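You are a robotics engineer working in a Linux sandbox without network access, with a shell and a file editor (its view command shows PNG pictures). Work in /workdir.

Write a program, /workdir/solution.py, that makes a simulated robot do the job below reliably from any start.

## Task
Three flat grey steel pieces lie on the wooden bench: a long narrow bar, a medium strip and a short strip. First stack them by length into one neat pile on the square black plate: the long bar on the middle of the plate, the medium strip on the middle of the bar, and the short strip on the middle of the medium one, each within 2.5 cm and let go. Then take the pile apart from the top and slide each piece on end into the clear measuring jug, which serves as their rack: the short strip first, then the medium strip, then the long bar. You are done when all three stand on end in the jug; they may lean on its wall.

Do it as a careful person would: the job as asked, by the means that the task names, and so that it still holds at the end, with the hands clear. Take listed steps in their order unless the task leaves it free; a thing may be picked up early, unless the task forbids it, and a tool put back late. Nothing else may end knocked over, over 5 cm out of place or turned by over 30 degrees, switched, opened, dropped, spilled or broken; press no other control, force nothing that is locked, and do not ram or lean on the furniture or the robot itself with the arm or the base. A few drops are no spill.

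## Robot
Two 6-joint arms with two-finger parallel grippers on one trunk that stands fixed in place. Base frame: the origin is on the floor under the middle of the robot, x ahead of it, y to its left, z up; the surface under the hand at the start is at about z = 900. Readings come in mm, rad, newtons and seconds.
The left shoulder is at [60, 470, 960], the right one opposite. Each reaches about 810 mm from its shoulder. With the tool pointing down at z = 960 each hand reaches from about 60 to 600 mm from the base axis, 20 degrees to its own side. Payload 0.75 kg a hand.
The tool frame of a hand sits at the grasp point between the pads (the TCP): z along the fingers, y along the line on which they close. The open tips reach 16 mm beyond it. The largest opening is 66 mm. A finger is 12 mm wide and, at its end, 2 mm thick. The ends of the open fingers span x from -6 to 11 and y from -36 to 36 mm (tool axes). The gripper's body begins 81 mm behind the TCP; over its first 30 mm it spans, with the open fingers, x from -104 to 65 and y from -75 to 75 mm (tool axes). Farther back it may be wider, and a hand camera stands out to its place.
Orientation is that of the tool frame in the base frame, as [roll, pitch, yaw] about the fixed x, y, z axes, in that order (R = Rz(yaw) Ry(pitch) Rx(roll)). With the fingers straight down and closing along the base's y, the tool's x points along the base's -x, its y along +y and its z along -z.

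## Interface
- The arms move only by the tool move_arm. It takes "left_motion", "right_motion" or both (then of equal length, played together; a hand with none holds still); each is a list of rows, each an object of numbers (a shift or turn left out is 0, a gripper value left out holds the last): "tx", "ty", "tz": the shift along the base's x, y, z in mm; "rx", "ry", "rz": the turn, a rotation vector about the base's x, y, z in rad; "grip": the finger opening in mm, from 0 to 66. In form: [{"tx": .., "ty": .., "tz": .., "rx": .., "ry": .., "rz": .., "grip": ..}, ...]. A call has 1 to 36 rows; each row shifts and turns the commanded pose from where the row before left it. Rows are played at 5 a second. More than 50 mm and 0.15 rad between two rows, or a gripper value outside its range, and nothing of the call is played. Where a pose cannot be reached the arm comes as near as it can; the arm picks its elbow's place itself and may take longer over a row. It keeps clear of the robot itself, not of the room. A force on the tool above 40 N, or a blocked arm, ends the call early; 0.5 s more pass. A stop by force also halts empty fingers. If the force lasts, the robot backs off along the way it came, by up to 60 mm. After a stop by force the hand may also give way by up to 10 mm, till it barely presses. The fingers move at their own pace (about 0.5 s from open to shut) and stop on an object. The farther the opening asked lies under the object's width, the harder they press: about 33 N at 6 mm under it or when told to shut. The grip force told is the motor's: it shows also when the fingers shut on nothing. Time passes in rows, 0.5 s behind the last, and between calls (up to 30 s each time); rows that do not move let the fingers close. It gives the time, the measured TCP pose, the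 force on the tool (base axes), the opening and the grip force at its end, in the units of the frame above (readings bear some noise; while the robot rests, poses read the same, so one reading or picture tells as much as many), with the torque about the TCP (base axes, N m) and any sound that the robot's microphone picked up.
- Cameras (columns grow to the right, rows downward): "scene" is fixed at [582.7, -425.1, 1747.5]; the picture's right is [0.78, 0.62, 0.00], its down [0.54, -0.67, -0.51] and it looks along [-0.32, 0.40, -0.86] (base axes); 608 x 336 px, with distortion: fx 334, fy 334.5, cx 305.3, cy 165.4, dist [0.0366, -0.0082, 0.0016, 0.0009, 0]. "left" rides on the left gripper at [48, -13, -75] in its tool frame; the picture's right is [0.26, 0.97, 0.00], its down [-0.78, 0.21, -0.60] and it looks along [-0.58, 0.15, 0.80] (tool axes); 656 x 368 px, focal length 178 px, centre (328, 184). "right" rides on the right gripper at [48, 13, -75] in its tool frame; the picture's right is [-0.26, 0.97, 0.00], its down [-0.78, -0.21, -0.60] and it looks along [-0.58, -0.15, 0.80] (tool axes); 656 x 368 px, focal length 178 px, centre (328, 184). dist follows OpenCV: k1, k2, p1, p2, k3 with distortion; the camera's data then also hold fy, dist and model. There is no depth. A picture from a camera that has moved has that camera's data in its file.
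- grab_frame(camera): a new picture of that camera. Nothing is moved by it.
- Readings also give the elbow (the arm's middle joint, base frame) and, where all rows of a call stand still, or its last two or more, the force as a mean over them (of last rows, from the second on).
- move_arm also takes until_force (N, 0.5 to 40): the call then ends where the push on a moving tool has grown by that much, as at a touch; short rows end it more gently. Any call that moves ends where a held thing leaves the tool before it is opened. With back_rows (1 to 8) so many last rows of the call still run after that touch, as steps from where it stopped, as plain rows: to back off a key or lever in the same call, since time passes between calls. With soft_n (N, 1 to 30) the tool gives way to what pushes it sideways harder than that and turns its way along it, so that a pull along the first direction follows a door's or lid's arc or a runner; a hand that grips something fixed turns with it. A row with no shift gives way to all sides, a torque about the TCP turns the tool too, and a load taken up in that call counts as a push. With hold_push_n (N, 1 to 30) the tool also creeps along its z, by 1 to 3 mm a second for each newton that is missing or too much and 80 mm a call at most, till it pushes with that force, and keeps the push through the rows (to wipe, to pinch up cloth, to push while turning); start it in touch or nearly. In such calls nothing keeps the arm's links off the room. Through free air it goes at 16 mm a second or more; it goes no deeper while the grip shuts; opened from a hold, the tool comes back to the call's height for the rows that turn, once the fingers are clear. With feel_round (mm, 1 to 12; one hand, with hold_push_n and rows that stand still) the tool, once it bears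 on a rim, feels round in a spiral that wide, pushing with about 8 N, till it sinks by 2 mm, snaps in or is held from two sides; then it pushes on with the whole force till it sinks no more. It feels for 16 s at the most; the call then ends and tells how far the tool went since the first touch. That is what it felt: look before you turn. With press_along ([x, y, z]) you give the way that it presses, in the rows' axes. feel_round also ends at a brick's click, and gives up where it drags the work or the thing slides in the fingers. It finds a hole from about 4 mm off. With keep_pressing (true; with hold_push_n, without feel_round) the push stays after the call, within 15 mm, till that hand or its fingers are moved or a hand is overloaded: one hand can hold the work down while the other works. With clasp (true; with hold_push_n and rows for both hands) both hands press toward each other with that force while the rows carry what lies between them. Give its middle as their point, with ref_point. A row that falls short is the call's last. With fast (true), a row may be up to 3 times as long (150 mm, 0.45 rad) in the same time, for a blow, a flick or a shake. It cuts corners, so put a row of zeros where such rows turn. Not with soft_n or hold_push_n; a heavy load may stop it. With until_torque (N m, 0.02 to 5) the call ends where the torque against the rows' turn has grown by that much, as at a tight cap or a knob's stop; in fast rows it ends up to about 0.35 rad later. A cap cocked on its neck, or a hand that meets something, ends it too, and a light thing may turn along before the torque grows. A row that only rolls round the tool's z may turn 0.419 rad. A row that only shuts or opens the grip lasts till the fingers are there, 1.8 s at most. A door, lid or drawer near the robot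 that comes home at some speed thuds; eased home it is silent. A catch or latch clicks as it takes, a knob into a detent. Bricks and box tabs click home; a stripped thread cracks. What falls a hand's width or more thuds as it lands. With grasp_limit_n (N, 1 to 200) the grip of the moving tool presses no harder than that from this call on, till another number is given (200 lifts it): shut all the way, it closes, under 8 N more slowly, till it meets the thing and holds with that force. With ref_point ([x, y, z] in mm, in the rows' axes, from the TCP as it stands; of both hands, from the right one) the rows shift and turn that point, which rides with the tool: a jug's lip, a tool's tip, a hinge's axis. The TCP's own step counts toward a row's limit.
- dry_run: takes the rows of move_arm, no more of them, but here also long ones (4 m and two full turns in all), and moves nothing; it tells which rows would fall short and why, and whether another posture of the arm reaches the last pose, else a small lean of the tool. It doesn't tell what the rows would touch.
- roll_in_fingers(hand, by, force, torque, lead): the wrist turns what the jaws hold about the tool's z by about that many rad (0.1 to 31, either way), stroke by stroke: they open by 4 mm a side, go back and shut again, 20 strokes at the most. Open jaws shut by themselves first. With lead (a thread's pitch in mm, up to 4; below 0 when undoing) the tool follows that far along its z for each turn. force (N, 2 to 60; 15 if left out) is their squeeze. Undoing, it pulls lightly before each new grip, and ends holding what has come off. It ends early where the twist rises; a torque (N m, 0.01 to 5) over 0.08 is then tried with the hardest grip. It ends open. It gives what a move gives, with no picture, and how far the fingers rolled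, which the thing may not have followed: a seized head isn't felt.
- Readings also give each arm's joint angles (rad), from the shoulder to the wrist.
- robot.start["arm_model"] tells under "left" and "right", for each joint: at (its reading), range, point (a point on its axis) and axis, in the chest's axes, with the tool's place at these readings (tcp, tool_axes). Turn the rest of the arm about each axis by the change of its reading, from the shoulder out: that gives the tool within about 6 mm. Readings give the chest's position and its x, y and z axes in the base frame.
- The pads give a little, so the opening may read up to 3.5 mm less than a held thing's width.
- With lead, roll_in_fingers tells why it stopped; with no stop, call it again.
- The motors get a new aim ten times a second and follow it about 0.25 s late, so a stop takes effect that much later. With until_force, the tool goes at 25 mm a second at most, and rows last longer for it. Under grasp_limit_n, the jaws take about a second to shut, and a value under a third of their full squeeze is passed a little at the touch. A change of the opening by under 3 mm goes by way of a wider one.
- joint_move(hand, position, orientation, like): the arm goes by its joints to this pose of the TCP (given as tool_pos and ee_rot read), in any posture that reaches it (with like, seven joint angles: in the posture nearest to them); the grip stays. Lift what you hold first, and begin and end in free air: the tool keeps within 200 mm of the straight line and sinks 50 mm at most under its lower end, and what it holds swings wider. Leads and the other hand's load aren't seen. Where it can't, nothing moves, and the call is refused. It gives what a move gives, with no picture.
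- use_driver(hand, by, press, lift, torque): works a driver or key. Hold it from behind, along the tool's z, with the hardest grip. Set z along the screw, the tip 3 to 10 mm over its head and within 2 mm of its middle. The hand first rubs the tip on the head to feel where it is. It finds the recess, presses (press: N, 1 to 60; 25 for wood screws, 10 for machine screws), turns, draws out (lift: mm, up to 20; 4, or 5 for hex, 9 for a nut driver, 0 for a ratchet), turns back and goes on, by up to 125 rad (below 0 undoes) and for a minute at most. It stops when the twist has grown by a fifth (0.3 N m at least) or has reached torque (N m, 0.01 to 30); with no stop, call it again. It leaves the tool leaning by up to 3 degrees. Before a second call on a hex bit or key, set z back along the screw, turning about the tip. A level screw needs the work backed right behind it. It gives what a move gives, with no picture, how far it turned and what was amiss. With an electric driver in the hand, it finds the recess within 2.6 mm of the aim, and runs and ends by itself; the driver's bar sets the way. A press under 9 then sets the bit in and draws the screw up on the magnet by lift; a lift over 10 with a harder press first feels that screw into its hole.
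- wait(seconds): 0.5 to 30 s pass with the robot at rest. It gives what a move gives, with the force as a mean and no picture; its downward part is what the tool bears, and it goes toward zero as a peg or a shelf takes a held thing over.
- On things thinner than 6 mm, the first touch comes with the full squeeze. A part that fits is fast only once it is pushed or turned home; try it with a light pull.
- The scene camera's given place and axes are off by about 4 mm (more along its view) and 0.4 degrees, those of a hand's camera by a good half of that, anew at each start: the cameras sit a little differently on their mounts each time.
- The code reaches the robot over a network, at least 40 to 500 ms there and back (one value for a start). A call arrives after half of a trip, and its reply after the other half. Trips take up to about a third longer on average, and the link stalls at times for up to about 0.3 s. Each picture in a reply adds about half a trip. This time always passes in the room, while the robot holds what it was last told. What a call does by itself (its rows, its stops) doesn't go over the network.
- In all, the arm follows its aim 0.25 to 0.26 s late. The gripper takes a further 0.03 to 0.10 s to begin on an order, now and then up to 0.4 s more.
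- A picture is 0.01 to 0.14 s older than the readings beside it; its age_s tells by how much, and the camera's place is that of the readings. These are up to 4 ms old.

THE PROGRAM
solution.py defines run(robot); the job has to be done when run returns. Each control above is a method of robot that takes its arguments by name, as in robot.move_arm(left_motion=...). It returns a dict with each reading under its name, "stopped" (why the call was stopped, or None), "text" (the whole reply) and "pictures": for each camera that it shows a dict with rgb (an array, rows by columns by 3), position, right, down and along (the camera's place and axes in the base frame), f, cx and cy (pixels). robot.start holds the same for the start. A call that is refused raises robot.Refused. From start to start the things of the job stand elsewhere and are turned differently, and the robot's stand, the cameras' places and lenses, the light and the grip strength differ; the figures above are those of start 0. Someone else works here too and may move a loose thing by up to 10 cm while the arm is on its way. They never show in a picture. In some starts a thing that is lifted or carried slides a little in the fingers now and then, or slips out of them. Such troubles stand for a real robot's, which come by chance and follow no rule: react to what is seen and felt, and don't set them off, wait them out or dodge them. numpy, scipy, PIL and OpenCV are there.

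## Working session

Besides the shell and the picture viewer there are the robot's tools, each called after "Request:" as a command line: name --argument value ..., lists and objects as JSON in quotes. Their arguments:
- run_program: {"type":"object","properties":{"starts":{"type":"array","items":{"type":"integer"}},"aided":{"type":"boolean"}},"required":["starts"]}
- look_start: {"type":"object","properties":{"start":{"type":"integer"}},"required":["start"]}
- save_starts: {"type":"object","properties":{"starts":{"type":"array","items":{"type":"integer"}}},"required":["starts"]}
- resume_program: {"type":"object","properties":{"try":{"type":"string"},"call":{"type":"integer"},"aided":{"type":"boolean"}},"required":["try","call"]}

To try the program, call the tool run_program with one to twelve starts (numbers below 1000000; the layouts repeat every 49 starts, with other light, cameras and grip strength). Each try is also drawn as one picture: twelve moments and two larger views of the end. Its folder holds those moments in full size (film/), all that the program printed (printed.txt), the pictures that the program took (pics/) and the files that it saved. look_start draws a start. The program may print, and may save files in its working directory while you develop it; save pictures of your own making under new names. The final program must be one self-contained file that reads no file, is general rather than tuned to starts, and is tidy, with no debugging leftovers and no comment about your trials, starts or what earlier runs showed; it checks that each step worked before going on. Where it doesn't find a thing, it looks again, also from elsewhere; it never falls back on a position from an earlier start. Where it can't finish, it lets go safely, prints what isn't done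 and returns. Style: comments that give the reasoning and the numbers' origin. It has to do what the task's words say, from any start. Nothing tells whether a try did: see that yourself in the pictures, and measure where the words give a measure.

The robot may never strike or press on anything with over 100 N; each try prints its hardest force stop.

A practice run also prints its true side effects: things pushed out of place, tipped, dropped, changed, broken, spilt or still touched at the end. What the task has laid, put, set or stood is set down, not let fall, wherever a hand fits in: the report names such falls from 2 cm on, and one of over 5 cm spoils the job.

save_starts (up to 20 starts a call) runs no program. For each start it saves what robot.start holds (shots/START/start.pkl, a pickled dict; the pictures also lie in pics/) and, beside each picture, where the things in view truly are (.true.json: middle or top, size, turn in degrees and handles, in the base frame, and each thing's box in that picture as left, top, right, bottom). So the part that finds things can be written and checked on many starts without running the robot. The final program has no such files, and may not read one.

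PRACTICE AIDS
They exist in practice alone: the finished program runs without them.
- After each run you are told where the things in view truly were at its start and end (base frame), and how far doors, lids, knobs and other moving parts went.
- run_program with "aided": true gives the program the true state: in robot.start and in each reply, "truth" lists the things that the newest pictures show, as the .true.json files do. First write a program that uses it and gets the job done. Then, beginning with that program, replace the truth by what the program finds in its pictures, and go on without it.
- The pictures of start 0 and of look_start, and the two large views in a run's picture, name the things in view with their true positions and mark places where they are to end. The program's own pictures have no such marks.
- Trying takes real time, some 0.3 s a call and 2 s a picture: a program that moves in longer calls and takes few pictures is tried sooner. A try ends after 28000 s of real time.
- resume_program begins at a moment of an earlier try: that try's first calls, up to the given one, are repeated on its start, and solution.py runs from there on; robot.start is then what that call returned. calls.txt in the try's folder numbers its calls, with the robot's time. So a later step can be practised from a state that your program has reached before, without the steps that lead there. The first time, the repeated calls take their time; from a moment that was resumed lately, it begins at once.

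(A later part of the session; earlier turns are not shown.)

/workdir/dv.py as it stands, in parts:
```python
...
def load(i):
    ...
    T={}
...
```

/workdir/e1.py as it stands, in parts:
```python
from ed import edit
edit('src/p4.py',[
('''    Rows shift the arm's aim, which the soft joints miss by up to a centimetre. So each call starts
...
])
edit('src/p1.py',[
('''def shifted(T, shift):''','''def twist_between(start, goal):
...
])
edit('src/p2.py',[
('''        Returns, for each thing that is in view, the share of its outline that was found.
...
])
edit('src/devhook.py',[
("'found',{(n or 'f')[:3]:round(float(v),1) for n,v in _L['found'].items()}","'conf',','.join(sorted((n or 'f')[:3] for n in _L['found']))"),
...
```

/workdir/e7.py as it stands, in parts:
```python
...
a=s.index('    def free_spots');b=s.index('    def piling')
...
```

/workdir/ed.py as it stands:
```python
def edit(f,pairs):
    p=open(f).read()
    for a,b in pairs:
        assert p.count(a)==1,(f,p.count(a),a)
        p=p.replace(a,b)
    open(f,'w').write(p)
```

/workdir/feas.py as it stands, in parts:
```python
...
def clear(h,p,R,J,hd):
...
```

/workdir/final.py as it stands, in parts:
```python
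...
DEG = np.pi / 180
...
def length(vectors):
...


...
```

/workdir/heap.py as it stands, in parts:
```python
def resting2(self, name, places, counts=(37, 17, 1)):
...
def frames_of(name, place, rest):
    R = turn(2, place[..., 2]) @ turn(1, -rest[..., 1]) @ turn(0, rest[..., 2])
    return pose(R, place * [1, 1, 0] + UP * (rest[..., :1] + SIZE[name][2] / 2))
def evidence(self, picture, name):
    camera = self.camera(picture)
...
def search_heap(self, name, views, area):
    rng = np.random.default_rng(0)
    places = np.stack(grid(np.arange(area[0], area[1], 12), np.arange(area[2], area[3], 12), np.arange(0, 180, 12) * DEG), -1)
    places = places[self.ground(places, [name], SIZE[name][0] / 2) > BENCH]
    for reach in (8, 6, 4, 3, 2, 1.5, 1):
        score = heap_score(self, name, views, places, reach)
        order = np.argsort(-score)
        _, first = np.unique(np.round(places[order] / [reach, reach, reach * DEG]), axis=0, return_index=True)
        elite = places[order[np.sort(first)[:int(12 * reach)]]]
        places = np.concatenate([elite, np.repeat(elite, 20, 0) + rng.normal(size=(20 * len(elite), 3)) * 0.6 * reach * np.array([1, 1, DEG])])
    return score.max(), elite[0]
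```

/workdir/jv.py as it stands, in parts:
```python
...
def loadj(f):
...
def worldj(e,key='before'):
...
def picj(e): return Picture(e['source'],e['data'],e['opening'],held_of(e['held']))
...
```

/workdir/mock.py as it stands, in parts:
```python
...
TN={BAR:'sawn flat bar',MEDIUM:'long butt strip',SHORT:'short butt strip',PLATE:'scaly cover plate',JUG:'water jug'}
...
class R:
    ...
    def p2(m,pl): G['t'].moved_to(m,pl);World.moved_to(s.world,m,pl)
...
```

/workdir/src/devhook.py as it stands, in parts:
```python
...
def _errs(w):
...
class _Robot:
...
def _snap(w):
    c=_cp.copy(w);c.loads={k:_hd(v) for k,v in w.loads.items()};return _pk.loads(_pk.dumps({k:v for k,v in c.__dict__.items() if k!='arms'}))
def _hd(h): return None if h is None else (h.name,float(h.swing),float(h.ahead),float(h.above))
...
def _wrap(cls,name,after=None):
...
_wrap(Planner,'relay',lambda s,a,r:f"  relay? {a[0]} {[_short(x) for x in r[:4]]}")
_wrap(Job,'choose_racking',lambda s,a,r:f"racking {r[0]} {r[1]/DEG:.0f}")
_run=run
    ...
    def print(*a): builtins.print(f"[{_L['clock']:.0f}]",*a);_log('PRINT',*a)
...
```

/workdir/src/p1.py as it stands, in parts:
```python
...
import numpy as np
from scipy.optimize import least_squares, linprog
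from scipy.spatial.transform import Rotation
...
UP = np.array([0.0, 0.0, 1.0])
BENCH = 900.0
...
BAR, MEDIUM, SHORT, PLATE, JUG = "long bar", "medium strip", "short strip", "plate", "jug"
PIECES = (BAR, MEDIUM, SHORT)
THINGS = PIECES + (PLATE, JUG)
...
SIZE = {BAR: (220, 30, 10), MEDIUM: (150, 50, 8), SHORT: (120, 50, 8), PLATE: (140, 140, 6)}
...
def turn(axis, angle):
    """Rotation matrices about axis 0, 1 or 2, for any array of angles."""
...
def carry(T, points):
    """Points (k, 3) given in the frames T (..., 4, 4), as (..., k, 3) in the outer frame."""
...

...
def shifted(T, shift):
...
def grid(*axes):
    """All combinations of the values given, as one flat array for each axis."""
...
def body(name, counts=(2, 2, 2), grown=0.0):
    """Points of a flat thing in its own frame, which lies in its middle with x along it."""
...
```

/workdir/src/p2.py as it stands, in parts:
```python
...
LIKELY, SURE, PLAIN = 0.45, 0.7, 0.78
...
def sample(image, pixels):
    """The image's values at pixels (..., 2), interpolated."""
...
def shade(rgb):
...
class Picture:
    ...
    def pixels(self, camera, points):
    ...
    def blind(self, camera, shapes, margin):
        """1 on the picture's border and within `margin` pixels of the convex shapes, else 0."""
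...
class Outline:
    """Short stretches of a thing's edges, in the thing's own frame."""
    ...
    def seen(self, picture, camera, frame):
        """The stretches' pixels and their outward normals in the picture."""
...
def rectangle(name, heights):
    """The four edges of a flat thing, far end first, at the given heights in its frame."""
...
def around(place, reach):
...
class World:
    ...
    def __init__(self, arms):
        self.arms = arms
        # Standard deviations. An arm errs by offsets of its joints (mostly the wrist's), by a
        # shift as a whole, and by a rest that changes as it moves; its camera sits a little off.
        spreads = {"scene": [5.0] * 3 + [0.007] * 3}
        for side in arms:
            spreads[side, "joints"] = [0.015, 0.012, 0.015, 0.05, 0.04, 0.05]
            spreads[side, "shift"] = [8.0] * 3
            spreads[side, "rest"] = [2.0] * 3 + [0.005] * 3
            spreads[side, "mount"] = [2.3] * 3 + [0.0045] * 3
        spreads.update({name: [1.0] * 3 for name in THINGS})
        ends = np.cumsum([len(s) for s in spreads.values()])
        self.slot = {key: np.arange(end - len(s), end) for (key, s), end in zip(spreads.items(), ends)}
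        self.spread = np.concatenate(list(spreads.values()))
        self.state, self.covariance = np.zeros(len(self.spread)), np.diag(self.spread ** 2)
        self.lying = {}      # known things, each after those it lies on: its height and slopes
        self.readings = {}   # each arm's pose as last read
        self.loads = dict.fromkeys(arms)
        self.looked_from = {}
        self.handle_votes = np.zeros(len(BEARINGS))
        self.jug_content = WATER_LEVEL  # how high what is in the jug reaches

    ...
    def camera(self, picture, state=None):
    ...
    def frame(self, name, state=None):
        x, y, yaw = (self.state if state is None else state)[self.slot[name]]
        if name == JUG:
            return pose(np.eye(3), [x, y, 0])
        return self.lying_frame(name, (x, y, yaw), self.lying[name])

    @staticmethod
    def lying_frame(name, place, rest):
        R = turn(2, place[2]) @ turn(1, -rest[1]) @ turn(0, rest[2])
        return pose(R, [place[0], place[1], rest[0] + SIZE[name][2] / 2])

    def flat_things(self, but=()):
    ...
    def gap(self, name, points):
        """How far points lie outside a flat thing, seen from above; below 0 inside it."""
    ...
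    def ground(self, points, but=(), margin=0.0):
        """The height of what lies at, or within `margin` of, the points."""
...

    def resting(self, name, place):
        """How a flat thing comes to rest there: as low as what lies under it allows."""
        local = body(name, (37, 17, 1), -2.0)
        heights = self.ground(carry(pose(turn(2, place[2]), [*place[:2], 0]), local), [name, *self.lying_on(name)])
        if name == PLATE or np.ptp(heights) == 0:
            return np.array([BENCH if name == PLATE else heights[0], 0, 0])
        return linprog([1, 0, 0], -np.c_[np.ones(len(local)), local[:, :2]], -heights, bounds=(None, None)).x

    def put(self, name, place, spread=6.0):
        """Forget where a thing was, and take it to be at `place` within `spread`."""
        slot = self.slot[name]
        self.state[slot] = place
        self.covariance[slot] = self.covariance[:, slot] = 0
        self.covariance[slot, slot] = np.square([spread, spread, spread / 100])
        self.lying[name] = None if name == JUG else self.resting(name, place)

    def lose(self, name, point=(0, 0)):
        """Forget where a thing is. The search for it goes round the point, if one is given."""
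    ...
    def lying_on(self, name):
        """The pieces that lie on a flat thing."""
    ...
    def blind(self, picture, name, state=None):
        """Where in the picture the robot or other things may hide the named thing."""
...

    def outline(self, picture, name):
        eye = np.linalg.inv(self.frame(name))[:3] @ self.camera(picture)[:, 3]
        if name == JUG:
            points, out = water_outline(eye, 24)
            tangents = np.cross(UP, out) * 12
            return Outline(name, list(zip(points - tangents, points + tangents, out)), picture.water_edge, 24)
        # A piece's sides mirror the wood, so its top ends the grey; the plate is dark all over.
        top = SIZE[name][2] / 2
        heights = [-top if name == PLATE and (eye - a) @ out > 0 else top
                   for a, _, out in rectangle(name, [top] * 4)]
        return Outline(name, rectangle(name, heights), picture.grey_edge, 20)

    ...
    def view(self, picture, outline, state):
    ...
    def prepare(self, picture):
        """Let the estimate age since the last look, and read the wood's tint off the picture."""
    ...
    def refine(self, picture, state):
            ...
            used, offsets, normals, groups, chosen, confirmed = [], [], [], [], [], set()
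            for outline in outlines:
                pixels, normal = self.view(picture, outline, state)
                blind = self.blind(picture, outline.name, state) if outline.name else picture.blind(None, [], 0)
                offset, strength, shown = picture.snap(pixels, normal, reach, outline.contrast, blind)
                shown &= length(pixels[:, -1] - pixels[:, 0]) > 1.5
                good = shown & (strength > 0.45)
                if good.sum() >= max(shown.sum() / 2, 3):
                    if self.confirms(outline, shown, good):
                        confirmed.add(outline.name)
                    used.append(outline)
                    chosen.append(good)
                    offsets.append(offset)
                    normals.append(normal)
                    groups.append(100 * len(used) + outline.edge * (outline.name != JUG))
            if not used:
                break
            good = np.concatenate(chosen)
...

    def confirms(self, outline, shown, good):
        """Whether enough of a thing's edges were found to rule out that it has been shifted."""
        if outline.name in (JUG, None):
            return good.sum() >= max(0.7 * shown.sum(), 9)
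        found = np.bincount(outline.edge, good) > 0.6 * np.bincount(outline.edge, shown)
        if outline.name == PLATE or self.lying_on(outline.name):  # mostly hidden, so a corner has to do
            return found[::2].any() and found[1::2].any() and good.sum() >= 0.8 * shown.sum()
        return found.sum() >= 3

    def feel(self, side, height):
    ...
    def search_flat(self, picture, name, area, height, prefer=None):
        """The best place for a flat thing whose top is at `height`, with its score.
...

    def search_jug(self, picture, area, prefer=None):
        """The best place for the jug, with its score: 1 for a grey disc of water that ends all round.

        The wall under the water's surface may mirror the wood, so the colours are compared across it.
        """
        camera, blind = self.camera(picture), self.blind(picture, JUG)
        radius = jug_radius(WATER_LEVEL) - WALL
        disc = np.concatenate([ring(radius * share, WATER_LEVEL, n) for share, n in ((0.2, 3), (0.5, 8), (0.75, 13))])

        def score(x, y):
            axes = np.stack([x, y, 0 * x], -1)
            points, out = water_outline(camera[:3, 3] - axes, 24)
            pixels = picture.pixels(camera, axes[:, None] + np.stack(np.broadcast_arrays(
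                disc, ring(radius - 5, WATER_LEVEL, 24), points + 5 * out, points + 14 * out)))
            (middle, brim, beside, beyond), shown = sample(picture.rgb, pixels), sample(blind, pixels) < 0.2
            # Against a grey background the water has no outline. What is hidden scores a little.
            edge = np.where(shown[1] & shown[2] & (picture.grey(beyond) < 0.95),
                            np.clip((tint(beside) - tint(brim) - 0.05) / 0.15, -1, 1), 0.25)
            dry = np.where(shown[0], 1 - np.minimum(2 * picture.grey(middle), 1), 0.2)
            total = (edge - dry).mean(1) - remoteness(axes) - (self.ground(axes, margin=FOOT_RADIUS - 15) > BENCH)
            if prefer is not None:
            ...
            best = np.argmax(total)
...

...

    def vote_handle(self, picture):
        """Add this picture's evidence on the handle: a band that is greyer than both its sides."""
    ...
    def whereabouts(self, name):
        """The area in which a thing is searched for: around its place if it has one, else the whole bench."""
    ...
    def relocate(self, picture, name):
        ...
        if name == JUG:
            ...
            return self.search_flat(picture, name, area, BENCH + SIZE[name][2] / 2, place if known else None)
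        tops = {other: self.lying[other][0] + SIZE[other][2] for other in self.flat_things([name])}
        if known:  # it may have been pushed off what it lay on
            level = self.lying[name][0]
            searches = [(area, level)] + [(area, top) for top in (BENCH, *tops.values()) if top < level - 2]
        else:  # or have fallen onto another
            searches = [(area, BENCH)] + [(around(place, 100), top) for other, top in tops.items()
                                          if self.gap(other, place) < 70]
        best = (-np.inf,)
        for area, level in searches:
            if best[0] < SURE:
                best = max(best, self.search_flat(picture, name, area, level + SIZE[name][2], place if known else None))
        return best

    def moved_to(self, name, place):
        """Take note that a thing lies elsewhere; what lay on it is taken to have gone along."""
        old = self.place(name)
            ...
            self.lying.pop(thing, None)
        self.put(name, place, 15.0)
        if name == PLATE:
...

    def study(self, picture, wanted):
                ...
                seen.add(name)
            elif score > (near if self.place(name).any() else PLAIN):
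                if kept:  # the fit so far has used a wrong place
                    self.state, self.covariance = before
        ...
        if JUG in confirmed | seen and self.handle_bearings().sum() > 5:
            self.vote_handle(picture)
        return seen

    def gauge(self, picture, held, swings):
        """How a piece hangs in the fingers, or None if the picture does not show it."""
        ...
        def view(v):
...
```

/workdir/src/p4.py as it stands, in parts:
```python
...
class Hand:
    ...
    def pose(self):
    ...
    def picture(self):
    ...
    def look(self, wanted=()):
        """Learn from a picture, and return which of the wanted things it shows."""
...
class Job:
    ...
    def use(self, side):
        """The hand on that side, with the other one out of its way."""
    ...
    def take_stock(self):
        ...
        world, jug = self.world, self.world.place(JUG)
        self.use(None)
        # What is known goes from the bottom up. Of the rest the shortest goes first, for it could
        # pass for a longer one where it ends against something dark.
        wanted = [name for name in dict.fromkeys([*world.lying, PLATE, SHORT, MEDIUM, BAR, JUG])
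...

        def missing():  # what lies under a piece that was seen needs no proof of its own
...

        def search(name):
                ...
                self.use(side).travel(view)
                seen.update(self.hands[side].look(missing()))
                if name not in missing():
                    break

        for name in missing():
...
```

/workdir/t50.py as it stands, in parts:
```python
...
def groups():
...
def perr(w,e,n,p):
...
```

```bash
cd /workdir; export OMP_NUM_THREADS=1; cat > t51.py <<'E'
exec(open('t50.py').read().split("if __name__=='__main__':\n  for g")[0])
import collections
files=[];seen=collections.Counter();G=set(sum(groups(),[]))
for f in sorted(glob.glob('dev/j/*.pkl')):
    e=pickle.load(open(f,'rb'));t=e['T'][TN[e['name']]];k=(e['run'],e['name'],tuple(round(x/8) for x in t['centre'][:2]))
    if e['source']!='scene' and(f in G or not e.get('probe') and seen[k]<2): files.append(f);seen[k]+=not e.get('probe')
pickle.dump(files,open('dev/files.pkl','wb'))
for f in files[int(sys.argv[1])::2]:
    e=loadj(f);n=e['name'];pic=picj(e);worldj(e).prepare(pic);w=worldj(e,'after')
    s,p=search_heap(w,n,[evidence(w,pic,n)],w.whereabouts(n));d=perr(w,e,n,p)
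    print('P' if e.get('probe') else 'C',f"{e['run'][9:]}_{e['idx']} {n[:3]} t{e['T'][TN[n]]['tilt']} {s:.2f} {d}",'lean %.0f'%(length(resting2(w,n,p)[1:])/DEG),'BAD' if abs(d).max()>8 else '','LOW' if s<1 else '',flush=True)
E
(python t51.py 0 > dev/o0.txt 2>&1 &  python t51.py 1 > dev/o1.txt 2>&1; wait); cat dev/o0.txt dev/o1.txt | cut -c1 | sort | uniq -c;  cat dev/o0.txt dev/o1.txt | grep -E 'BAD|LOW' | sort
```

```text
     12  
     26 C
     48 P
      2 T
      2 V
C 25_31 med t12 0.88 [-2.6  0.4  0.1] lean 13  LOW
P 13_47 med t0 2.28 [-14.1   0.5  -1.7] lean 12 BAD 
P 13_54 med t13 0.99 [1.5 1.5 0.7] lean 13  LOW
P 13_68 med t12 0.87 [-1.   0.5 -0.3] lean 13  LOW
P 25_15 med t12 0.86 [0.6 0.7 0.4] lean 13  LOW
P 30_17 med t0 -0.44 [-204.2 -193.    47.7] lean 0 BAD LOW
P 30_18 med t0 0.30 [  19.4 -245.    46.6] lean 6 BAD LOW
P 30_19 med t0 -0.38 [-102.  -243.4  -14. ] lean 4 BAD LOW
P 30_20 med t0 0.00 [ -90.3 -236.7   46.5] lean 7 BAD LOW
```

```bash
cd /workdir; export OMP_NUM_THREADS=1; tail -4 dev/o0.txt; sed -i 's/    for reach in (8, 6, 4, 3, 2, 1.5, 1):/    if not len(places): return -9, np.zeros(3)\n&/' heap.py
(python t51.py 0 > dev/o0.txt 2>&1 &  python t51.py 1 > dev/o1.txt 2>&1; wait); cat dev/o0.txt dev/o1.txt | cut -c1 | sort | uniq -c;  cat dev/o0.txt dev/o1.txt | grep -E 'BAD|LOW' | sort
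```

```text
  File "<string>", line 61, in search_heap
    return umr_maximum(a, axis, None, out, keepdims, initial, where)
ValueError: zero-size array to reduction operation maximum which has no identity
    107 C
    208 P
C 25_31 med t12 0.88 [-2.6  0.4  0.1] lean 13  LOW
C 30_21 med t0 -9.00 [ 466.7 -295.8   -3. ] lean 0 BAD LOW
C 30_22 med t0 -9.00 [ 466.7 -295.8   -3. ] lean 0 BAD LOW
C 30_40 med t12 1.94 [130.9  37.   21.6] lean 11 BAD 
C 40_45 med t12 0.95 [ 1.4 -0.4  0.1] lean 13  LOW
C 40_89 sho t0 0.87 [0.1 0.8 0.3] lean 0  LOW
C 47_16 med t0 0.00 [ -79.  -119.1   61. ] lean 0 BAD LOW
C 47_17 med t0 0.08 [ -60.3 -124.5   72.6] lean 0 BAD LOW
C 47_74 med t0 0.90 [-21.2   2.2   1.2] lean 0 BAD LOW
C 47_84 med t0 0.10 [110.5  24.4  45.4] lean 9 BAD LOW
C 6_119 sho t0 1.58 [-117.3   63.   -26.6] lean 12 BAD 
C 9_57 sho t0 -9.00 [103.8 594.6  60. ] lean 0 BAD LOW
C 9_58 sho t0 -9.00 [103.8 594.6  60. ] lean 0 BAD LOW
P 13_47 med t0 2.28 [-14.1   0.5  -1.7] lean 12 BAD 
P 13_54 med t13 0.99 [1.5 1.5 0.7] lean 13  LOW
P 13_68 med t12 0.87 [-1.   0.5 -0.3] lean 13  LOW
P 25_15 med t12 0.86 [0.6 0.7 0.4] lean 13  LOW
P 30_17 med t0 -0.44 [-204.2 -193.    47.7] lean 0 BAD LOW
P 30_18 med t0 0.30 [  19.4 -245.    46.6] lean 6 BAD LOW
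P 30_19 med t0 -0.38 [-102.  -243.4  -14. ] lean 4 BAD LOW
P 30_20 med t0 0.00 [ -90.3 -236.7   46.5] lean 7 BAD LOW
P 30_79 sho t21 0.92 [ 7.8 -5.8  6.1] lean 22  LOW
P 40_48 med t12 1.14 [ -18.1 -189.4  -39.4] lean 0 BAD 
P 40_84 sho t0 2.43 [ -1.7 -14.5   0.6] lean 38 BAD 
P 40_85 sho t0 1.55 [  0.7 -12.9  -1.9] lean 38 BAD 
P 47_12 med t0 0.00 [ 186.3 -172.9  -76.8] lean 0 BAD LOW
P 47_13 med t0 0.14 [  28.  -178.8  -30.3] lean 7 BAD LOW
P 47_14 med t0 0.20 [  64.2 -185.3   11.7] lean 8 BAD LOW
P 47_15 med t0 0.21 [ -69.3 -165.1  -39. ] lean 8 BAD LOW
P 47_59 sho t11 1.56 [-15.2  35.6  57.9] lean 29 BAD 
P 6_109 sho t24 0.77 [-11.1 -49.7  -4.9] lean 0 BAD LOW
P 6_78 med t11 2.51 [-8.5 -0.7  0.9] lean 12 BAD 
P 9_53 sho t0 0.15 [-163.7  206.6   89.6] lean 14 BAD LOW
P 9_54 sho t0 0.18 [-139.   235.2    4.5] lean 16 BAD LOW
P 9_55 sho t0 0.17 [-151.5  198.9   73.3] lean 12 BAD LOW
P 9_56 sho t0 0.22 [-120.8  232.    -5.3] lean 13 BAD LOW
```

```bash
cd /workdir; export OMP_NUM_THREADS=1; grep -n "resting\|lying_frame\|linprog" src/*.py mock.py t35.py | cut -c1-170; python - <<'E'
from ed import edit
edit('src/p1.py',[("from scipy.optimize import least_squares, linprog","from scipy.optimize import least_squares")])
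edit('src/p2.py',[
('''        R = turn(2, place[2]) @ turn(1, -rest[1]) @ turn(0, rest[2])
        return pose(R, [place[0], place[1], rest[0] + SIZE[name][2] / 2])
''','''        R = turn(2, place[..., 2]) @ turn(1, -rest[..., 1]) @ turn(0, rest[..., 2])
        return pose(R, place * [1, 1, 0] + UP * (rest[..., :1] + SIZE[name][2] / 2))
'''),
('''        x, y, yaw = (self.state if state is None else state)[self.slot[name]]
        if name == JUG:
            return pose(np.eye(3), [x, y, 0])
        return self.lying_frame(name, (x, y, yaw), self.lying[name])
''','''        place = (self.state if state is None else state)[self.slot[name]]
        return pose(np.eye(3), place * [1, 1, 0]) if name == JUG else self.lying_frame(name, place, self.lying[name])
'''),
('''    def resting(self, name, place):
        """How a flat thing comes to rest there: as low as what lies under it allows."""
        local = body(name, (37, 17, 1), -2.0)
        heights = self.ground(carry(pose(turn(2, place[2]), [*place[:2], 0]), local), [name, *self.lying_on(name)])
        if name == PLATE or np.ptp(heights) == 0:
            return np.array([BENCH if name == PLATE else heights[0], 0, 0])
        return linprog([1, 0, 0], -np.c_[np.ones(len(local)), local[:, :2]], -heights, bounds=(None, None)).x
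''','''    def resting(self, name, places, counts=(37, 17, 1)):
        """The height and slopes at which a flat thing comes to rest at the places: as low as its ground allows.

        It rests on three feet around its middle. The ground that stands highest over their plane
        takes the place of one of them, until none does.
        """
        local = body(name, counts, -2.0) + [0.013, 0.007, 0]  # askew, so that no two feet line up with the middle
        heights = self.ground(carry(pose(turn(2, places[..., 2]), places * [1, 1, 0]), local),
                              THINGS if name == PLATE else [name, *self.lying_on(name)]).reshape(-1, len(local))
        terms, rows = np.c_[np.ones(len(local)), local[:, :2]], np.arange(len(heights))
        feet = np.tile([0, counts[1] - 1, len(local) - 1 - counts[1] // 2], (len(rows), 1))
        for _ in range(12):
            inverse = np.linalg.inv(terms[feet])
            planes = (inverse @ heights[rows[:, None], feet, None])[..., 0]
            highest = np.argmax(heights - planes @ terms.T, 1)
            feet[rows, np.argmax((terms[highest, None] @ inverse)[:, 0] / inverse[:, 0], 1)] = highest
        return np.round(planes, 6).reshape(places.shape)
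'''),
("        self.lying[name] = None if name == JUG else self.resting(name, place)","        self.lying[name] = None if name == JUG else self.resting(name, self.place(name))"),
('''        self.looked_from = {}
''','''        self.looked_from = {}
        self.album = []      # the last pictures, each with its camera's pose and its blind spots
'''),
('''    def outline(self, picture, name):
''','''    def backdrop(self, picture, camera, name):
        """What the picture would show without the named thing: 0 for wood, 1 for the plate, more for each piece."""
        labels = np.zeros(picture.rgb.shape[:2], np.float32)
        for other in self.flat_things([name]):
            corners = np.round(8 * picture.pixels(camera, carry(self.frame(other), body(other)))).astype(np.int32)
            cv2.fillConvexPoly(labels, cv2.convexHull(corners), 1 if other == PLATE else 2 + PIECES.index(other), 8, 3)
        return labels

    def outline(self, picture, name):
'''),
('''                    if self.confirms(outline, shown, good):
''','''                    backdrop = self.backdrop(picture, self.camera(picture, state), outline.name)
                    if self.confirms(outline, shown, good, sample(backdrop, pixels.mean(1) + 3 * normal) > 1.5):
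'''),
('''    def confirms(self, outline, shown, good):
        """Whether enough of a thing's edges were found to rule out that it has been shifted."""
''','''    def confirms(self, outline, shown, good, on_steel):
        """Whether enough of a thing's edges were found to rule out that it has been shifted."""
'''),
('''        if outline.name == PLATE or self.lying_on(outline.name):  # mostly hidden, so a corner has to do
            return found[::2].any() and found[1::2].any() and good.sum() >= 0.8 * shown.sum()
        return found.sum() >= 3
''','''        if found.sum() >= 3 and outline.name != PLATE and not self.lying_on(outline.name):
            return True
        # A corner will do if little speaks against it. Steel need not show an edge against steel.
        return found[::2].any() and found[1::2].any() and good.sum() >= 0.8 * (good | shown & ~on_steel).sum()
'''),
('''    def search_jug(self, picture, area, prefer=None):
''','''    def novelties(self, name, picture, camera, blind):
        """Layers of a picture: grey, shade, the backdrop (below 0 where blind), and whether that is covered.

        The last is -1 where wood or plate show as they should, 1 where they do not, and 0 on steel.
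        """
        backdrop = np.where(blind > 0.2, -50, self.backdrop(picture, camera, name))
        grey, light = picture.grey(picture.rgb), shade(picture.rgb)
        plate = np.percentile(light[backdrop == 1], 40) if (backdrop == 1).any() else 0
        covered = np.select([backdrop == 0, backdrop == 1], [grey, np.clip((light - plate - 0.15) / 0.25, 0, 1)], 0.5)
        return np.dstack([grey, light, backdrop, 2 * covered - 1]).astype(np.float32)

    @staticmethod
    def heap_score(name, frames, reach, picture, camera, layers):
        """How much a piece at `frames` explains, within `reach`, of what the other things do not: up to 3."""
        top = SIZE[name][2] / 2
        outline = Outline(name, rectangle(name, [top] * 4), None, 15)
        middles = outline.points.mean(1)
        edge, beyond, face = (picture.pixels(camera, carry(frames, points)) for points in (
            middles, middles + reach * outline.outward, body(name, (8, 3, 1), -6.0) * [1, 1, 0] + UP * top))
        step = (beyond - edge) * np.maximum(2 / (length(beyond - edge)[..., None] + 1e-6), 1)
        grey, light, backdrop, _ = np.moveaxis(sample(layers, np.stack([edge - step, edge + step, edge])), -1, 0)
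        # On steel an edge may be no more than a thin line, and it shows only six times out of ten.
        found = np.clip(grey[0] - grey[1] + grey[0] * grey[1] * np.clip(np.ptp(light, 0) / 0.15 - 0.3, 0, 1), 0, 1)
        with_it = np.where(backdrop[1] > 1.5, 0.6, 0.9)
        without = np.select([np.abs(backdrop[0] - backdrop[1]) < 0.3, backdrop[:2].min(0) > 1.5], [0.15, 0.6], 0.9)
        odds = (with_it * found + (1 - with_it) * (1 - found)) / (without * found + (1 - without) * (1 - found))
        edges = np.where(backdrop.min(0) < 0, 0, np.log(odds) + (found - 0.5) / 2)
        return edges.mean(-1) + sample(layers, face)[..., 3].mean(-1)

    def search_heap(self, name):
        """The best score, place and rest for a piece on or against other things, by all the album's pictures.

        The best of a coarse grid are varied ever more finely. A trial's last three numbers shift
        the ground under it, since a millimetre can decide whether the piece lies flat or leans.
        """
        views = [(*view[:2], self.novelties(name, *view)) for view in self.album]
        x0, x1, y0, y1 = self.whereabouts(name)
        places = np.stack(grid(np.arange(x0, x1, 12), np.arange(y0, y1, 12), np.arange(0, 180, 12) * DEG), -1)
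        trials = np.c_[places, 0 * places][self.ground(places, [name], SIZE[name][0] / 2) > BENCH]
        best, random, unit = (-np.inf, None, None), np.random.default_rng(0), np.array([1, 1, DEG, 0.6, 0.6, DEG / 3])
        for reach in (8, 6, 4, 3, 2, 1.5, 1) if len(trials) else ():
            rests = self.resting(name, trials[:, :3] + trials[:, 3:], (13, 7, 1) if reach > 3 else (25, 17, 1))
            frames = self.lying_frame(name, trials[:, :3], rests)
            score = sum(self.heap_score(name, frames, reach, *view) for view in views)
            score -= (length((trials / unit)[:, 3:]) / 12) ** 2
            order = np.argsort(-score)
            best = score[order[0]], trials[order[0], :3], rests[order[0]]
            _, distinct = np.unique(np.round(trials[order] / unit / reach), axis=0, return_index=True)
            elite = trials[order[np.sort(distinct)[:int(12 * reach)]]]
            changes = random.normal(size=(20 * len(elite), 6)) * unit * 0.6 * reach
            trials = np.concatenate([elite, np.repeat(elite, 20, 0) + changes])
        return best

    def untangle(self, names):
        """Search for pieces that have fallen onto other things, and return the one that shows best, if any does."""
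        finds = [(*self.search_heap(name), name) for name in names if name in PIECES]
        score, place, rest, name = max(finds, key=lambda find: find[0], default=[0] * 4)
        if score < 1 + 0.25 * len(self.album):  # a wrong place gets up to 0.25 from each picture
            return set()
        self.moved_to(name, place, 3.0)
        self.lying[name] = rest
        return {name}

    def search_jug(self, picture, area, prefer=None):
'''),
('''        tops = {other: self.lying[other][0] + SIZE[other][2] for other in self.flat_things([name])}
        if known:  # it may have been pushed off what it lay on
            level = self.lying[name][0]
            searches = [(area, level)] + [(area, top) for top in (BENCH, *tops.values()) if top < level - 2]
        else:  # or have fallen onto another
            searches = [(area, BENCH)] + [(around(place, 100), top) for other, top in tops.items()
                                          if self.gap(other, place) < 70]
        best = (-np.inf,)
        for area, level in searches:
            if best[0] < SURE:
                best = max(best, self.search_flat(picture, name, area, level + SIZE[name][2], place if known else None))
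        return best

    def moved_to(self, name, place):
''','''        level = self.lying[name][0] if known else BENCH
        best = self.search_flat(picture, name, area, level + SIZE[name][2], place if known else None)
        if best[0] < SURE and level > BENCH + 2:  # it may have been pushed off what it lay on
            best = max(best, self.search_flat(picture, name, area, BENCH + SIZE[name][2], place))
        return best

    def heaped(self, name, place):
        """Whether a piece at this place would lie on another one."""
        points = carry(pose(turn(2, place[2]), [*place[:2], 0]), body(name, (12, 3, 1)))
        return (self.ground(points, [PLATE, name, *self.lying_on(name)]) > BENCH).any()

    def moved_to(self, name, place, spread=15.0):
'''),
("        self.put(name, place, 15.0)","        self.put(name, place, spread)"),
('''            elif score > (near if self.place(name).any() else PLAIN):
''','''            elif name in PIECES and self.heaped(name, place):
                continue  # one picture does not tell how it leans
            elif score > (near if self.place(name).any() else PLAIN):
'''),
('''            self.vote_handle(picture)
        return seen
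''','''            self.vote_handle(picture)
        self.album = self.album[-3:] + [(picture, self.camera(picture), self.blind(picture, None))]
        return seen
'''),
])
edit('src/p4.py',[
('''        self.use(None)
        # What is known goes''','''        self.use(None)
        world.album.clear()
        # What is known goes'''),
('''                seen.update(self.hands[side].look(missing()))
''','''                seen.update(self.hands[side].look(missing()))
                if len(world.album) > 2:
                    seen.update(world.untangle(missing()))
'''),
])
edit('src/devhook.py',[("if k!='arms'}","if k not in('arms','album')}"),
("_wrap(Job,'choose_racking'","_wrap(World,'search_heap',lambda s,a,r:f\"  heap {a[0]} {r[0]:.2f}/{len(s.album)}\"+(f\" {r[1]*[1,1,1/DEG]} {r[2]*[1,1/DEG,1/DEG]}\" if r[0]>-99 else ''))\n_wrap(World,'untangle',lambda s,a,r:f\"  untangle {r} {_errs(s)}\")\n_wrap(Job,'choose_racking'")])
E
cat > t52.py <<'E'
exec(open('t50.py').read().split("if __name__=='__main__':\n  for g")[0])
for g in groups()[int(sys.argv[1])::2]:
    E=[loadj(f) for f in g];n=E[0]['name'];V=[]
    for e in E:
        pic=picj(e);worldj(e).prepare(pic);w=worldj(e,'after');V.append((pic,w.camera(pic),w.blind(pic,None)))
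    t=e['T'][TN[n]]['tilt'];out=f"{E[0]['run'][9:]}_{E[0]['idx']} {n[:3]} t{t}"
    for k in (2,3):
        t0=time.time();w.album=V[:k];s,p,r=w.search_heap(n);d=perr(w,e,n,p);l=length(r[1:])/DEG;out+=f" | {s:.1f} {d} l{l:.0f}"+(' BAD' if abs(d).max()>7 else ' LEAN' if abs(l-t)>4 else '')
    out+=' %.1fs'%(time.time()-t0)
    if n==MEDIUM and s>2:
        w.untangle([n]);w.lose(SHORT,w.place(PLATE));s,p,r=w.search_heap(SHORT);out+=f' NEG {s:.1f} {abs(perr(w,e,SHORT,p)).max():.0f}'
    print(out,flush=True)
E
(python t52.py 0 > dev/o0.txt 2>&1 &  python t52.py 1 > dev/o1.txt 2>&1; wait); cat dev/o0.txt dev/o1.txt
```

```text
src/p1.py:17:from scipy.optimize import least_squares, linprog
src/p2.py:244:        return self.lying_frame(name, (x, y, yaw), self.lying[name])
src/p2.py:247:    def lying_frame(name, place, rest):
src/p2.py:282:    def resting(self, name, place):
src/p2.py:288:        return linprog([1, 0, 0], -np.c_[np.ones(len(local)), local[:, :2]], -heights, bounds=(None, None)).x
src/p2.py:296:        self.lying[name] = None if name == JUG else self.resting(name, place)
src/p4.py:438:            frames = [world.lying_frame(held.name, place, world.resting(held.name, place))
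src/scen.py:21:            P=np.array([w.lying_frame(n,q,[job.planner.pile_height(n)+12,0,0]) for q in(p,p+UP*np.pi)])@np.linalg.inv(hand.held.frame)
13_13 med t12 | 4.1 [3.4 2.7 1.6] l12 | 6.6 [2.9 3.3 0.9] l12 0.9s NEG 1.7 361
13_33 med t8 | 5.2 [ 1.8  2.1 -1.2] l8 | 7.9 [ 2.1  1.4 -0.1] l8 0.9s NEG 1.6 370
13_51 med t13 | 4.1 [-0.7  0.1  0.6] l14 | 6.0 [-0.1  0.3  1.8] l14 0.9s NEG 1.1 352
13_95 sho t0 | 4.7 [ 0.6  2.4 -0.1] l0 | 5.5 [-0.3  0.3 -0.1] l0 0.8s
25_12 med t12 | 5.1 [2.2 1.4 1.7] l14 | 7.5 [1.6 1.8 2. ] l14 0.9s NEG 2.4 301
25_26 med t12 | 4.3 [ 2.7  0.6 -0.4] l12 | 6.8 [ 2.   1.3 -0.1] l14 0.8s NEG 0.2 330
30_34 med t12 | 4.3 [ 0.1 -0.4 -3.7] l13 | 6.6 [-0.6 -1.1 -1.8] l12 1.0s NEG 0.4 391
30_50 med t0 | 3.4 [0.7 1.6 1.7] l0 | 5.5 [ 0.3 -0.3  1.9] l0 1.2s NEG 1.6 342
30_76 sho t21 | 2.9 [ 1.7  0.8 -3.5] l24 | 5.7 [ 2.1  0.5 -0.7] l22 1.0s
40_11 med t13 | 4.6 [-3.1  2.  -0.1] l14 | 6.9 [-1.8  0.4  1.3] l14 1.1s NEG 1.7 414
40_32 med t12 | 4.2 [-1.8 -0.6 -1.2] l13 | 6.3 [-2.1 -2.  -1.8] l14 0.9s NEG 1.1 370
40_75 sho t0 | 3.1 [-1.7  0.1  3. ] l0 | 4.8 [ 0.6 -2.6  0.3] l0 0.8s
47_11 med t0 | -1.2 [   0.7 -193.5  -80.4] l0 BAD | -1.2 [   1.5 -193.   -81.2] l0 BAD 0.6s
47_25 med t15 | 4.7 [-0.7 -1.5 -1.4] l15 | 6.2 [-1.  -0.2  0.6] l15 0.9s NEG 1.3 339
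47_44 sho t0 | 5.3 [1.8 4.8 0.4] l0 | 8.1 [ 0.   2.5 -1.3] l0 0.7s
47_58 sho t11 | 3.7 [-1.1  0.3  2.2] l13 | 6.3 [-2.6  0.9  0.4] l13 0.9s
47_78 med t0 | 5.6 [ 0.2  1.2 -1.7] l0 | 6.9 [ 0.4  0.7 -1. ] l0 1.0s NEG 3.3 18
6_21 med t8 | 5.2 [-2.4  0.1  0.7] l8 | 7.9 [-2.2  0.3  1.5] l8 0.9s NEG 1.2 308
6_35 med t7 | 5.4 [-1.6 -0.1  0.7] l8 | 8.1 [-2.3 -0.   1.4] l8 0.9s NEG 2.3 317
6_56 med t12 | 3.5 [-1.7  1.1 -1.3] l13 | 4.6 [-1.2  0.5  0.6] l12 0.8s NEG 0.3 266
6_70 med t12 | 5.1 [-2.6  1.7  0.5] l12 | 6.1 [-1.8  1.4 -0.2] l12 0.7s NEG 1.2 228
6_84 med t11 | 5.1 [-0.8  0.2 -0. ] l12 | 7.6 [0.3 0.8 1.8] l12 0.7s NEG 1.4 229
6_106 sho t24 | 3.5 [-0.6 -2.3 -1. ] l25 | 4.4 [ 0.9 -2.6  0.7] l25 0.7s
9_13 med t9 | 4.9 [ 5.2 -0.4  1.2] l9 | 7.4 [ 5.1 -1.6 -1.1] l9 0.9s NEG 1.7 280
9_29 med t4 | 6.0 [ 1.4 -2.4  1.5] l4 | 9.1 [ 2.7 -2.1  1.3] l4 0.7s NEG 1.6 341
9_52 sho t0 | -0.8 [-124.   248.6   48.7] l0 BAD | -0.7 [-128.1  252.5   37.3] l24 BAD 0.4s
13_26 med t9 | 5.2 [ 3.3  2.8 -0.4] l8 | 7.8 [0.  0.9 0.8] l9 0.9s NEG 1.5 368
13_44 med t0 | 4.1 [ 2.9  1.9 -0.1] l0 | 5.9 [3.9 0.2 0.3] l0 1.0s NEG 1.7 334
13_65 med t12 | 4.1 [ 2.3 -2.7 -0.3] l14 | 6.5 [ 2.9 -2.1 -0.7] l14 1.0s NEG 0.8 359
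13_102 sho t26 | 3.1 [ 4.1  2.1 -4.8] l26 | 5.1 [0.4 2.3 0.2] l26 0.8s
25_19 med t0 | 4.4 [ 1.2  0.7 -1.5] l0 | 6.6 [ 1.4 -0.3 -1.3] l0 0.9s NEG 1.8 284
30_16 med t0 | -2.1 [-204.  -204.4   25.8] l0 BAD | -3.4 [ -19.6 -252.2   12.9] l9 BAD 0.5s
30_41 med t12 | 4.3 [-0.3 -1.4 -2.3] l12 | 6.7 [ 0.1 -0.9 -1.4] l12 0.9s NEG 0.3 390
30_57 med t13 | 5.1 [ 0.5 -0.1  0.4] l14 | 6.7 [ 0.4 -0.4  0.1] l15 1.0s NEG 0.8 367
35_16 med t0 | 4.5 [ 0.2 -0.8  0.9] l8 LEAN | 5.7 [-1.2 -3.6 -0.6] l0 0.9s NEG 2.0 409
40_18 med t8 | 4.8 [ 2.7 -2.4  0.4] l8 | 7.2 [ 2.1 -1.6  2.6] l9 0.9s NEG 1.4 443
40_46 med t12 | 4.6 [-0.8 -2.3 -1.3] l13 | 5.5 [-0.8 -3.4 -0.2] l13 0.9s NEG 1.3 364
40_82 sho t0 | 2.9 [-1.5 -2.2 -0.3] l0 | 4.6 [-2.6 -2.2  0. ] l0 0.9s
47_18 med t0 | 3.4 [ 1.3 -1.3 -2. ] l21 LEAN | 5.0 [0.9 1.2 2.8] l0 0.8s NEG 1.9 349
47_32 med t14 | 4.9 [ 3.4  1.9 -0.5] l15 | 6.9 [ 1.5  1.9 -1. ] l15 0.9s NEG 1.8 382
47_51 sho t0 | 5.5 [-0.2  2.6 -2.6] l0 | 7.7 [-0.7  1.2 -0.1] l0 0.7s
47_69 med t0 | 3.4 [1.  0.3 0.5] l22 LEAN | 4.0 [ 4.9 -4.9  0.8] l0 1.0s NEG 1.7 179
47_85 med t0 | 5.5 [ 0.1 -1.7  1.7] l0 | 8.4 [-1.5 -1.5  1.1] l0 0.9s NEG 2.0 180
6_28 med t8 | 5.2 [-1.5  1.7 -0.8] l8 | 7.3 [-1.1  0.4  0.8] l8 1.1s NEG 1.3 299
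6_42 med t7 | 5.5 [-2.1  1.5 -1.4] l8 | 7.4 [-2.9 -0.5  1.2] l8 1.0s NEG 2.1 303
6_63 med t13 | 4.9 [-2.7 -0.7  1.4] l15 | 6.4 [-2.3 -0.6  1.6] l15 0.9s NEG 1.0 265
6_77 med t11 | 4.9 [-1.8 -1.8 -0.3] l13 | 7.4 [-1.3  0.1 -1.3] l12 0.7s NEG 1.6 227
6_91 med t0 | 3.2 [-4.5  2.8  3.2] l12 LEAN | 5.5 [-3.9  3.2  0.8] l14 LEAN 0.8s NEG 4.0 285
6_113 sho t0 | 3.9 [ 1.2 -2.4  0.9] l0 | 5.4 [ 0.9 -1.9  0.6] l0 0.8s
9_20 med t0 | 4.3 [ 2.5 -1.   2.9] l0 | 6.1 [2.8 1.6 2.1] l0 0.8s NEG 2.0 337
9_36 med t11 | 4.2 [-0.6  0.2 -1.7] l12 | 6.6 [-1.1 -0.1  0.5] l12 0.8s NEG 1.2 334
9_63 sho t0 | 5.8 [-2.4  0.4 -2.2] l0 | 8.6 [-1.  -0.4 -0.1] l0 0.7s
```

```bash
cd /workdir; export OMP_NUM_THREADS=1; python - <<'E'
from ed import edit
edit('src/p2.py',[
('''        """How much a piece at `frames` explains, within `reach`, of what the other things do not: up to 3."""
''','''        """How much a piece at `frames` explains, within `reach`, of what the other things do not: up to 3.

        Also returns how much of each of its sides shows as an edge.
        """
'''),
('''        edges = np.where(backdrop.min(0) < 0, 0, np.log(odds) + (found - 0.5) / 2)
        return edges.mean(-1) + sample(layers, face)[..., 3].mean(-1)
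''','''        shown = backdrop.min(0) >= 0
        return ((shown * (np.log(odds) + (found - 0.5) / 2)).mean(-1) + sample(layers, face)[..., 3].mean(-1),
                [(shown * found)[:, outline.edge == k].mean(-1) for k in range(4)])
'''),
('''            score = sum(self.heap_score(name, frames, reach, *view) for view in views)
            score -= (length((trials / unit)[:, 3:]) / 12) ** 2
''','''            scores, sides = zip(*[self.heap_score(name, frames, reach, *view) for view in views])
            score = np.mean(scores, 0) + np.max(sides, 0).min(0) - (length((trials / unit)[:, 3:]) / 20) ** 2
'''),
("        if score < 1 + 0.25 * len(self.album):  # a wrong place gets up to 0.25 from each picture","        if score < 1.4:"),
])
E
sed -i 's/s>2:/s>1.4:/' t52.py; sed -i 's/for k in (2,3)/for k in (4,3)/' t52.py
(python t52.py 0 > dev/o0.txt 2>&1 &  python t52.py 1 > dev/o1.txt 2>&1; wait); cat dev/o0.txt dev/o1.txt
```

```text
13_13 med t12 | 3.1 [0.9 0.4 0.2] l12 | 3.2 [3.1 2.5 1.5] l12 0.9s NEG 0.9 360
13_33 med t8 | 3.4 [1.6 2.1 0.7] l7 | 3.7 [ 1.9  1.6 -0.2] l8 0.8s NEG 0.7 368
13_51 med t13 | 2.7 [0.2 0.8 0.6] l13 | 3.0 [-0.6  1.4  0.6] l13 0.9s NEG 0.7 350
13_95 sho t0 | 2.8 [0.6 0.5 0.7] l0 | 2.8 [-0.3  0.2  0.1] l0 0.8s
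25_12 med t12 | 3.0 [1.4 1.1 2.7] l14 | 3.5 [1.7 0.5 1.8] l14 0.9s NEG 0.8 301
25_26 med t12 | 3.1 [ 2.3  2.  -1. ] l14 | 3.2 [ 0.7  1.1 -0.3] l13 0.9s NEG 0.5 342
30_34 med t12 | 3.0 [-2.5 -0.8 -2. ] l12 | 3.2 [-0.5 -1.4 -1.7] l12 0.9s NEG 0.4 389
30_50 med t0 | 2.7 [-0.1 -0.1  2. ] l0 | 2.8 [ 0.  -0.2  2. ] l0 0.9s NEG 0.7 342
30_76 sho t21 | 2.5 [ 1.7  0.2 -0.4] l22 | 2.9 [ 1.4  0.5 -1.6] l22 0.7s
40_11 med t13 | 3.4 [-1.9  0.6  0.8] l14 | 3.3 [-1.9  0.1  1.2] l13 0.8s NEG 1.1 404
40_32 med t12 | 2.9 [-2.3 -2.3 -1.6] l14 | 3.1 [-2.3 -1.6 -2.2] l14 0.8s NEG 0.6 391
40_75 sho t0 | 2.6 [-1.2 -1.8  0.4] l0 | 2.6 [-0.1 -2.8  0.2] l0 0.7s
47_11 med t0 | -0.5 [   2.3 -193.8  -81.1] l0 BAD | -0.4 [   2.5 -193.6  -82.2] l0 BAD 0.5s
47_25 med t15 | 3.2 [-1.4 -0.6  0.2] l15 | 3.1 [-1.1 -0.5 -0.6] l15 0.8s NEG 1.0 407
47_44 sho t0 | 3.6 [-1.   3.5  0.1] l0 | 3.7 [-1.5  3.2 -0.2] l0 0.7s
47_58 sho t11 | 3.1 [-3.3  1.5 -1.7] l13 | 3.1 [-2.9  0.9  0.2] l13 0.7s
47_78 med t0 | 3.4 [-0.6  0.5 -0.9] l0 | 3.3 [-0.8  1.  -0.8] l0 1.0s NEG 0.6 128
6_21 med t8 | 3.5 [-1.6  0.1  0.7] l8 | 3.6 [-2.6 -0.3  1.2] l8 1.0s NEG 0.9 315
6_35 med t7 | 3.6 [-2.1  0.   1.6] l8 | 3.7 [-2.1 -0.5  1.1] l8 0.9s NEG 1.6 323
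6_56 med t12 | 2.6 [1.1 0.1 1.2] l12 | 2.5 [-0.6  0.7  0.1] l13 0.9s NEG 0.6 256
6_70 med t12 | 3.0 [-1.6 -0.2 -1.2] l13 | 3.1 [-1.5  0.4  0.4] l13 0.8s NEG 0.6 240
6_84 med t11 | 3.6 [-1.3  0.4  1. ] l12 | 3.5 [-0.1  0.5  0.4] l12 0.8s NEG 0.6 225
6_106 sho t24 | 2.1 [ 0.6 -1.4 -2.2] l25 | 2.4 [ 0.2 -1.3 -2.3] l26 0.8s
9_13 med t9 | 3.4 [ 1.7 -0.9  0.5] l9 | 3.5 [ 5.  -1.7 -0.7] l9 0.9s NEG 1.5 278
9_29 med t4 | 3.9 [ 0.9 -0.9  0.8] l4 | 4.0 [ 2.9 -2.2  1.1] l4 0.8s NEG 1.2 342
9_52 sho t0 | -0.1 [-126.   253.9   35.5] l24 BAD | -0.4 [-122.3  244.4   27.8] l0 BAD 0.5s
13_26 med t9 | 3.5 [-0.7  1.4  0.3] l8 | 3.6 [0.4 0.8 1. ] l8 0.8s NEG 0.7 366
13_44 med t0 | 3.0 [2.5 0.3 0.7] l0 | 3.0 [4.1 0.2 0.4] l0 1.0s NEG 0.5 337
13_65 med t12 | 2.8 [ 0.9 -0.2  0.4] l13 | 3.2 [ 3.1 -2.2 -0.6] l13 0.9s NEG 0.6 351
13_102 sho t26 | 2.6 [0.8 2.5 0.2] l26 | 2.7 [1.7 2.3 0.5] l26 0.8s
25_19 med t0 | 3.0 [ 1.5 -0.6 -1.1] l0 | 3.2 [ 1.5 -0.1 -1.4] l0 0.9s NEG 0.8 279
30_16 med t0 | -0.5 [-201.5 -234.4  -20. ] l7 BAD | -1.1 [ -19.1 -253.     7.6] l6 BAD 0.6s
30_41 med t12 | 3.1 [ 1.1 -1.7 -0.7] l12 | 3.2 [ 0.5 -0.5 -1.7] l12 0.9s NEG 0.4 391
30_57 med t13 | 3.3 [0.5 0.2 0. ] l14 | 3.2 [-0.6 -0.6  0.2] l15 0.9s NEG 0.8 367
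35_16 med t0 | 2.9 [-1.1 -3.2 -0.5] l0 | 2.9 [-1.1 -3.4 -0.5] l0 0.9s NEG 1.4 409
40_18 med t8 | 3.3 [ 1.8 -2.5 -0.2] l9 | 3.4 [ 2.4 -1.6  2.8] l9 1.0s NEG 1.0 412
40_46 med t12 | 2.6 [-2.  -1.5  0.1] l13 | 2.8 [-0.9 -3.8  0.1] l13 0.8s NEG 0.7 338
40_82 sho t0 | 2.4 [-1.7 -1.7  0.3] l0 | 2.5 [-2.  -2.2  0.8] l0 0.7s
47_18 med t0 | 2.7 [-1.9 -1.1  1.5] l0 | 2.7 [0.8 1.1 2.6] l0 0.9s NEG 0.8 349
47_32 med t14 | 3.0 [ 4.5  0.7 -0.5] l15 | 3.3 [ 1.6  2.  -0.7] l15 0.9s NEG 0.9 393
47_51 sho t0 | 3.6 [ 0.5  2.4 -2.4] l0 | 3.6 [-0.4  2.6 -2.7] l0 0.8s
47_69 med t0 | 2.5 [ 5.1 -5.1  0.2] l0 | 2.3 [ 6.6 -4.5  0.8] l0 1.1s NEG 1.4 157
47_85 med t0 | 3.8 [-0.7 -1.3  1.1] l0 | 3.8 [-0.6 -1.1  1.8] l0 0.8s NEG 1.3 180
6_28 med t8 | 3.5 [-1.1  0.4  0.3] l8 | 3.4 [-0.6  0.5  0.1] l8 0.9s NEG 0.9 321
6_42 med t7 | 3.5 [-2.1 -0.1  1.3] l8 | 3.5 [-2.6 -0.1  0.7] l8 0.9s NEG 1.3 327
6_63 med t13 | 3.0 [-2.2 -0.9  1.7] l17 | 3.1 [-3.1 -0.8  0.6] l14 1.0s NEG 0.6 270
6_77 med t11 | 3.4 [-0.9  0.2 -0.1] l12 | 3.5 [-1.4 -0.3 -1.1] l13 0.8s NEG 1.2 226
6_91 med t0 | 2.7 [-3.9  3.2 -0.3] l14 LEAN | 2.8 [-4.7  3.5  0.7] l13 LEAN 1.0s NEG 1.4 284
6_113 sho t0 | 2.9 [ 0.7 -1.7  0.4] l0 | 2.8 [ 0.7 -2.  -0.1] l0 0.8s
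9_20 med t0 | 2.9 [0.8 1.4 0.6] l0 | 3.0 [3.1 1.4 3.1] l0 0.9s NEG 0.8 335
9_36 med t11 | 3.3 [-0.8 -0.6  0.4] l12 | 3.2 [-0.8  1.2 -0.9] l12 0.9s NEG 0.6 323
9_63 sho t0 | 3.9 [-1.3 -0.  -0.3] l0 | 3.9 [-1.2 -0.3  0.6] l0 0.8s
```

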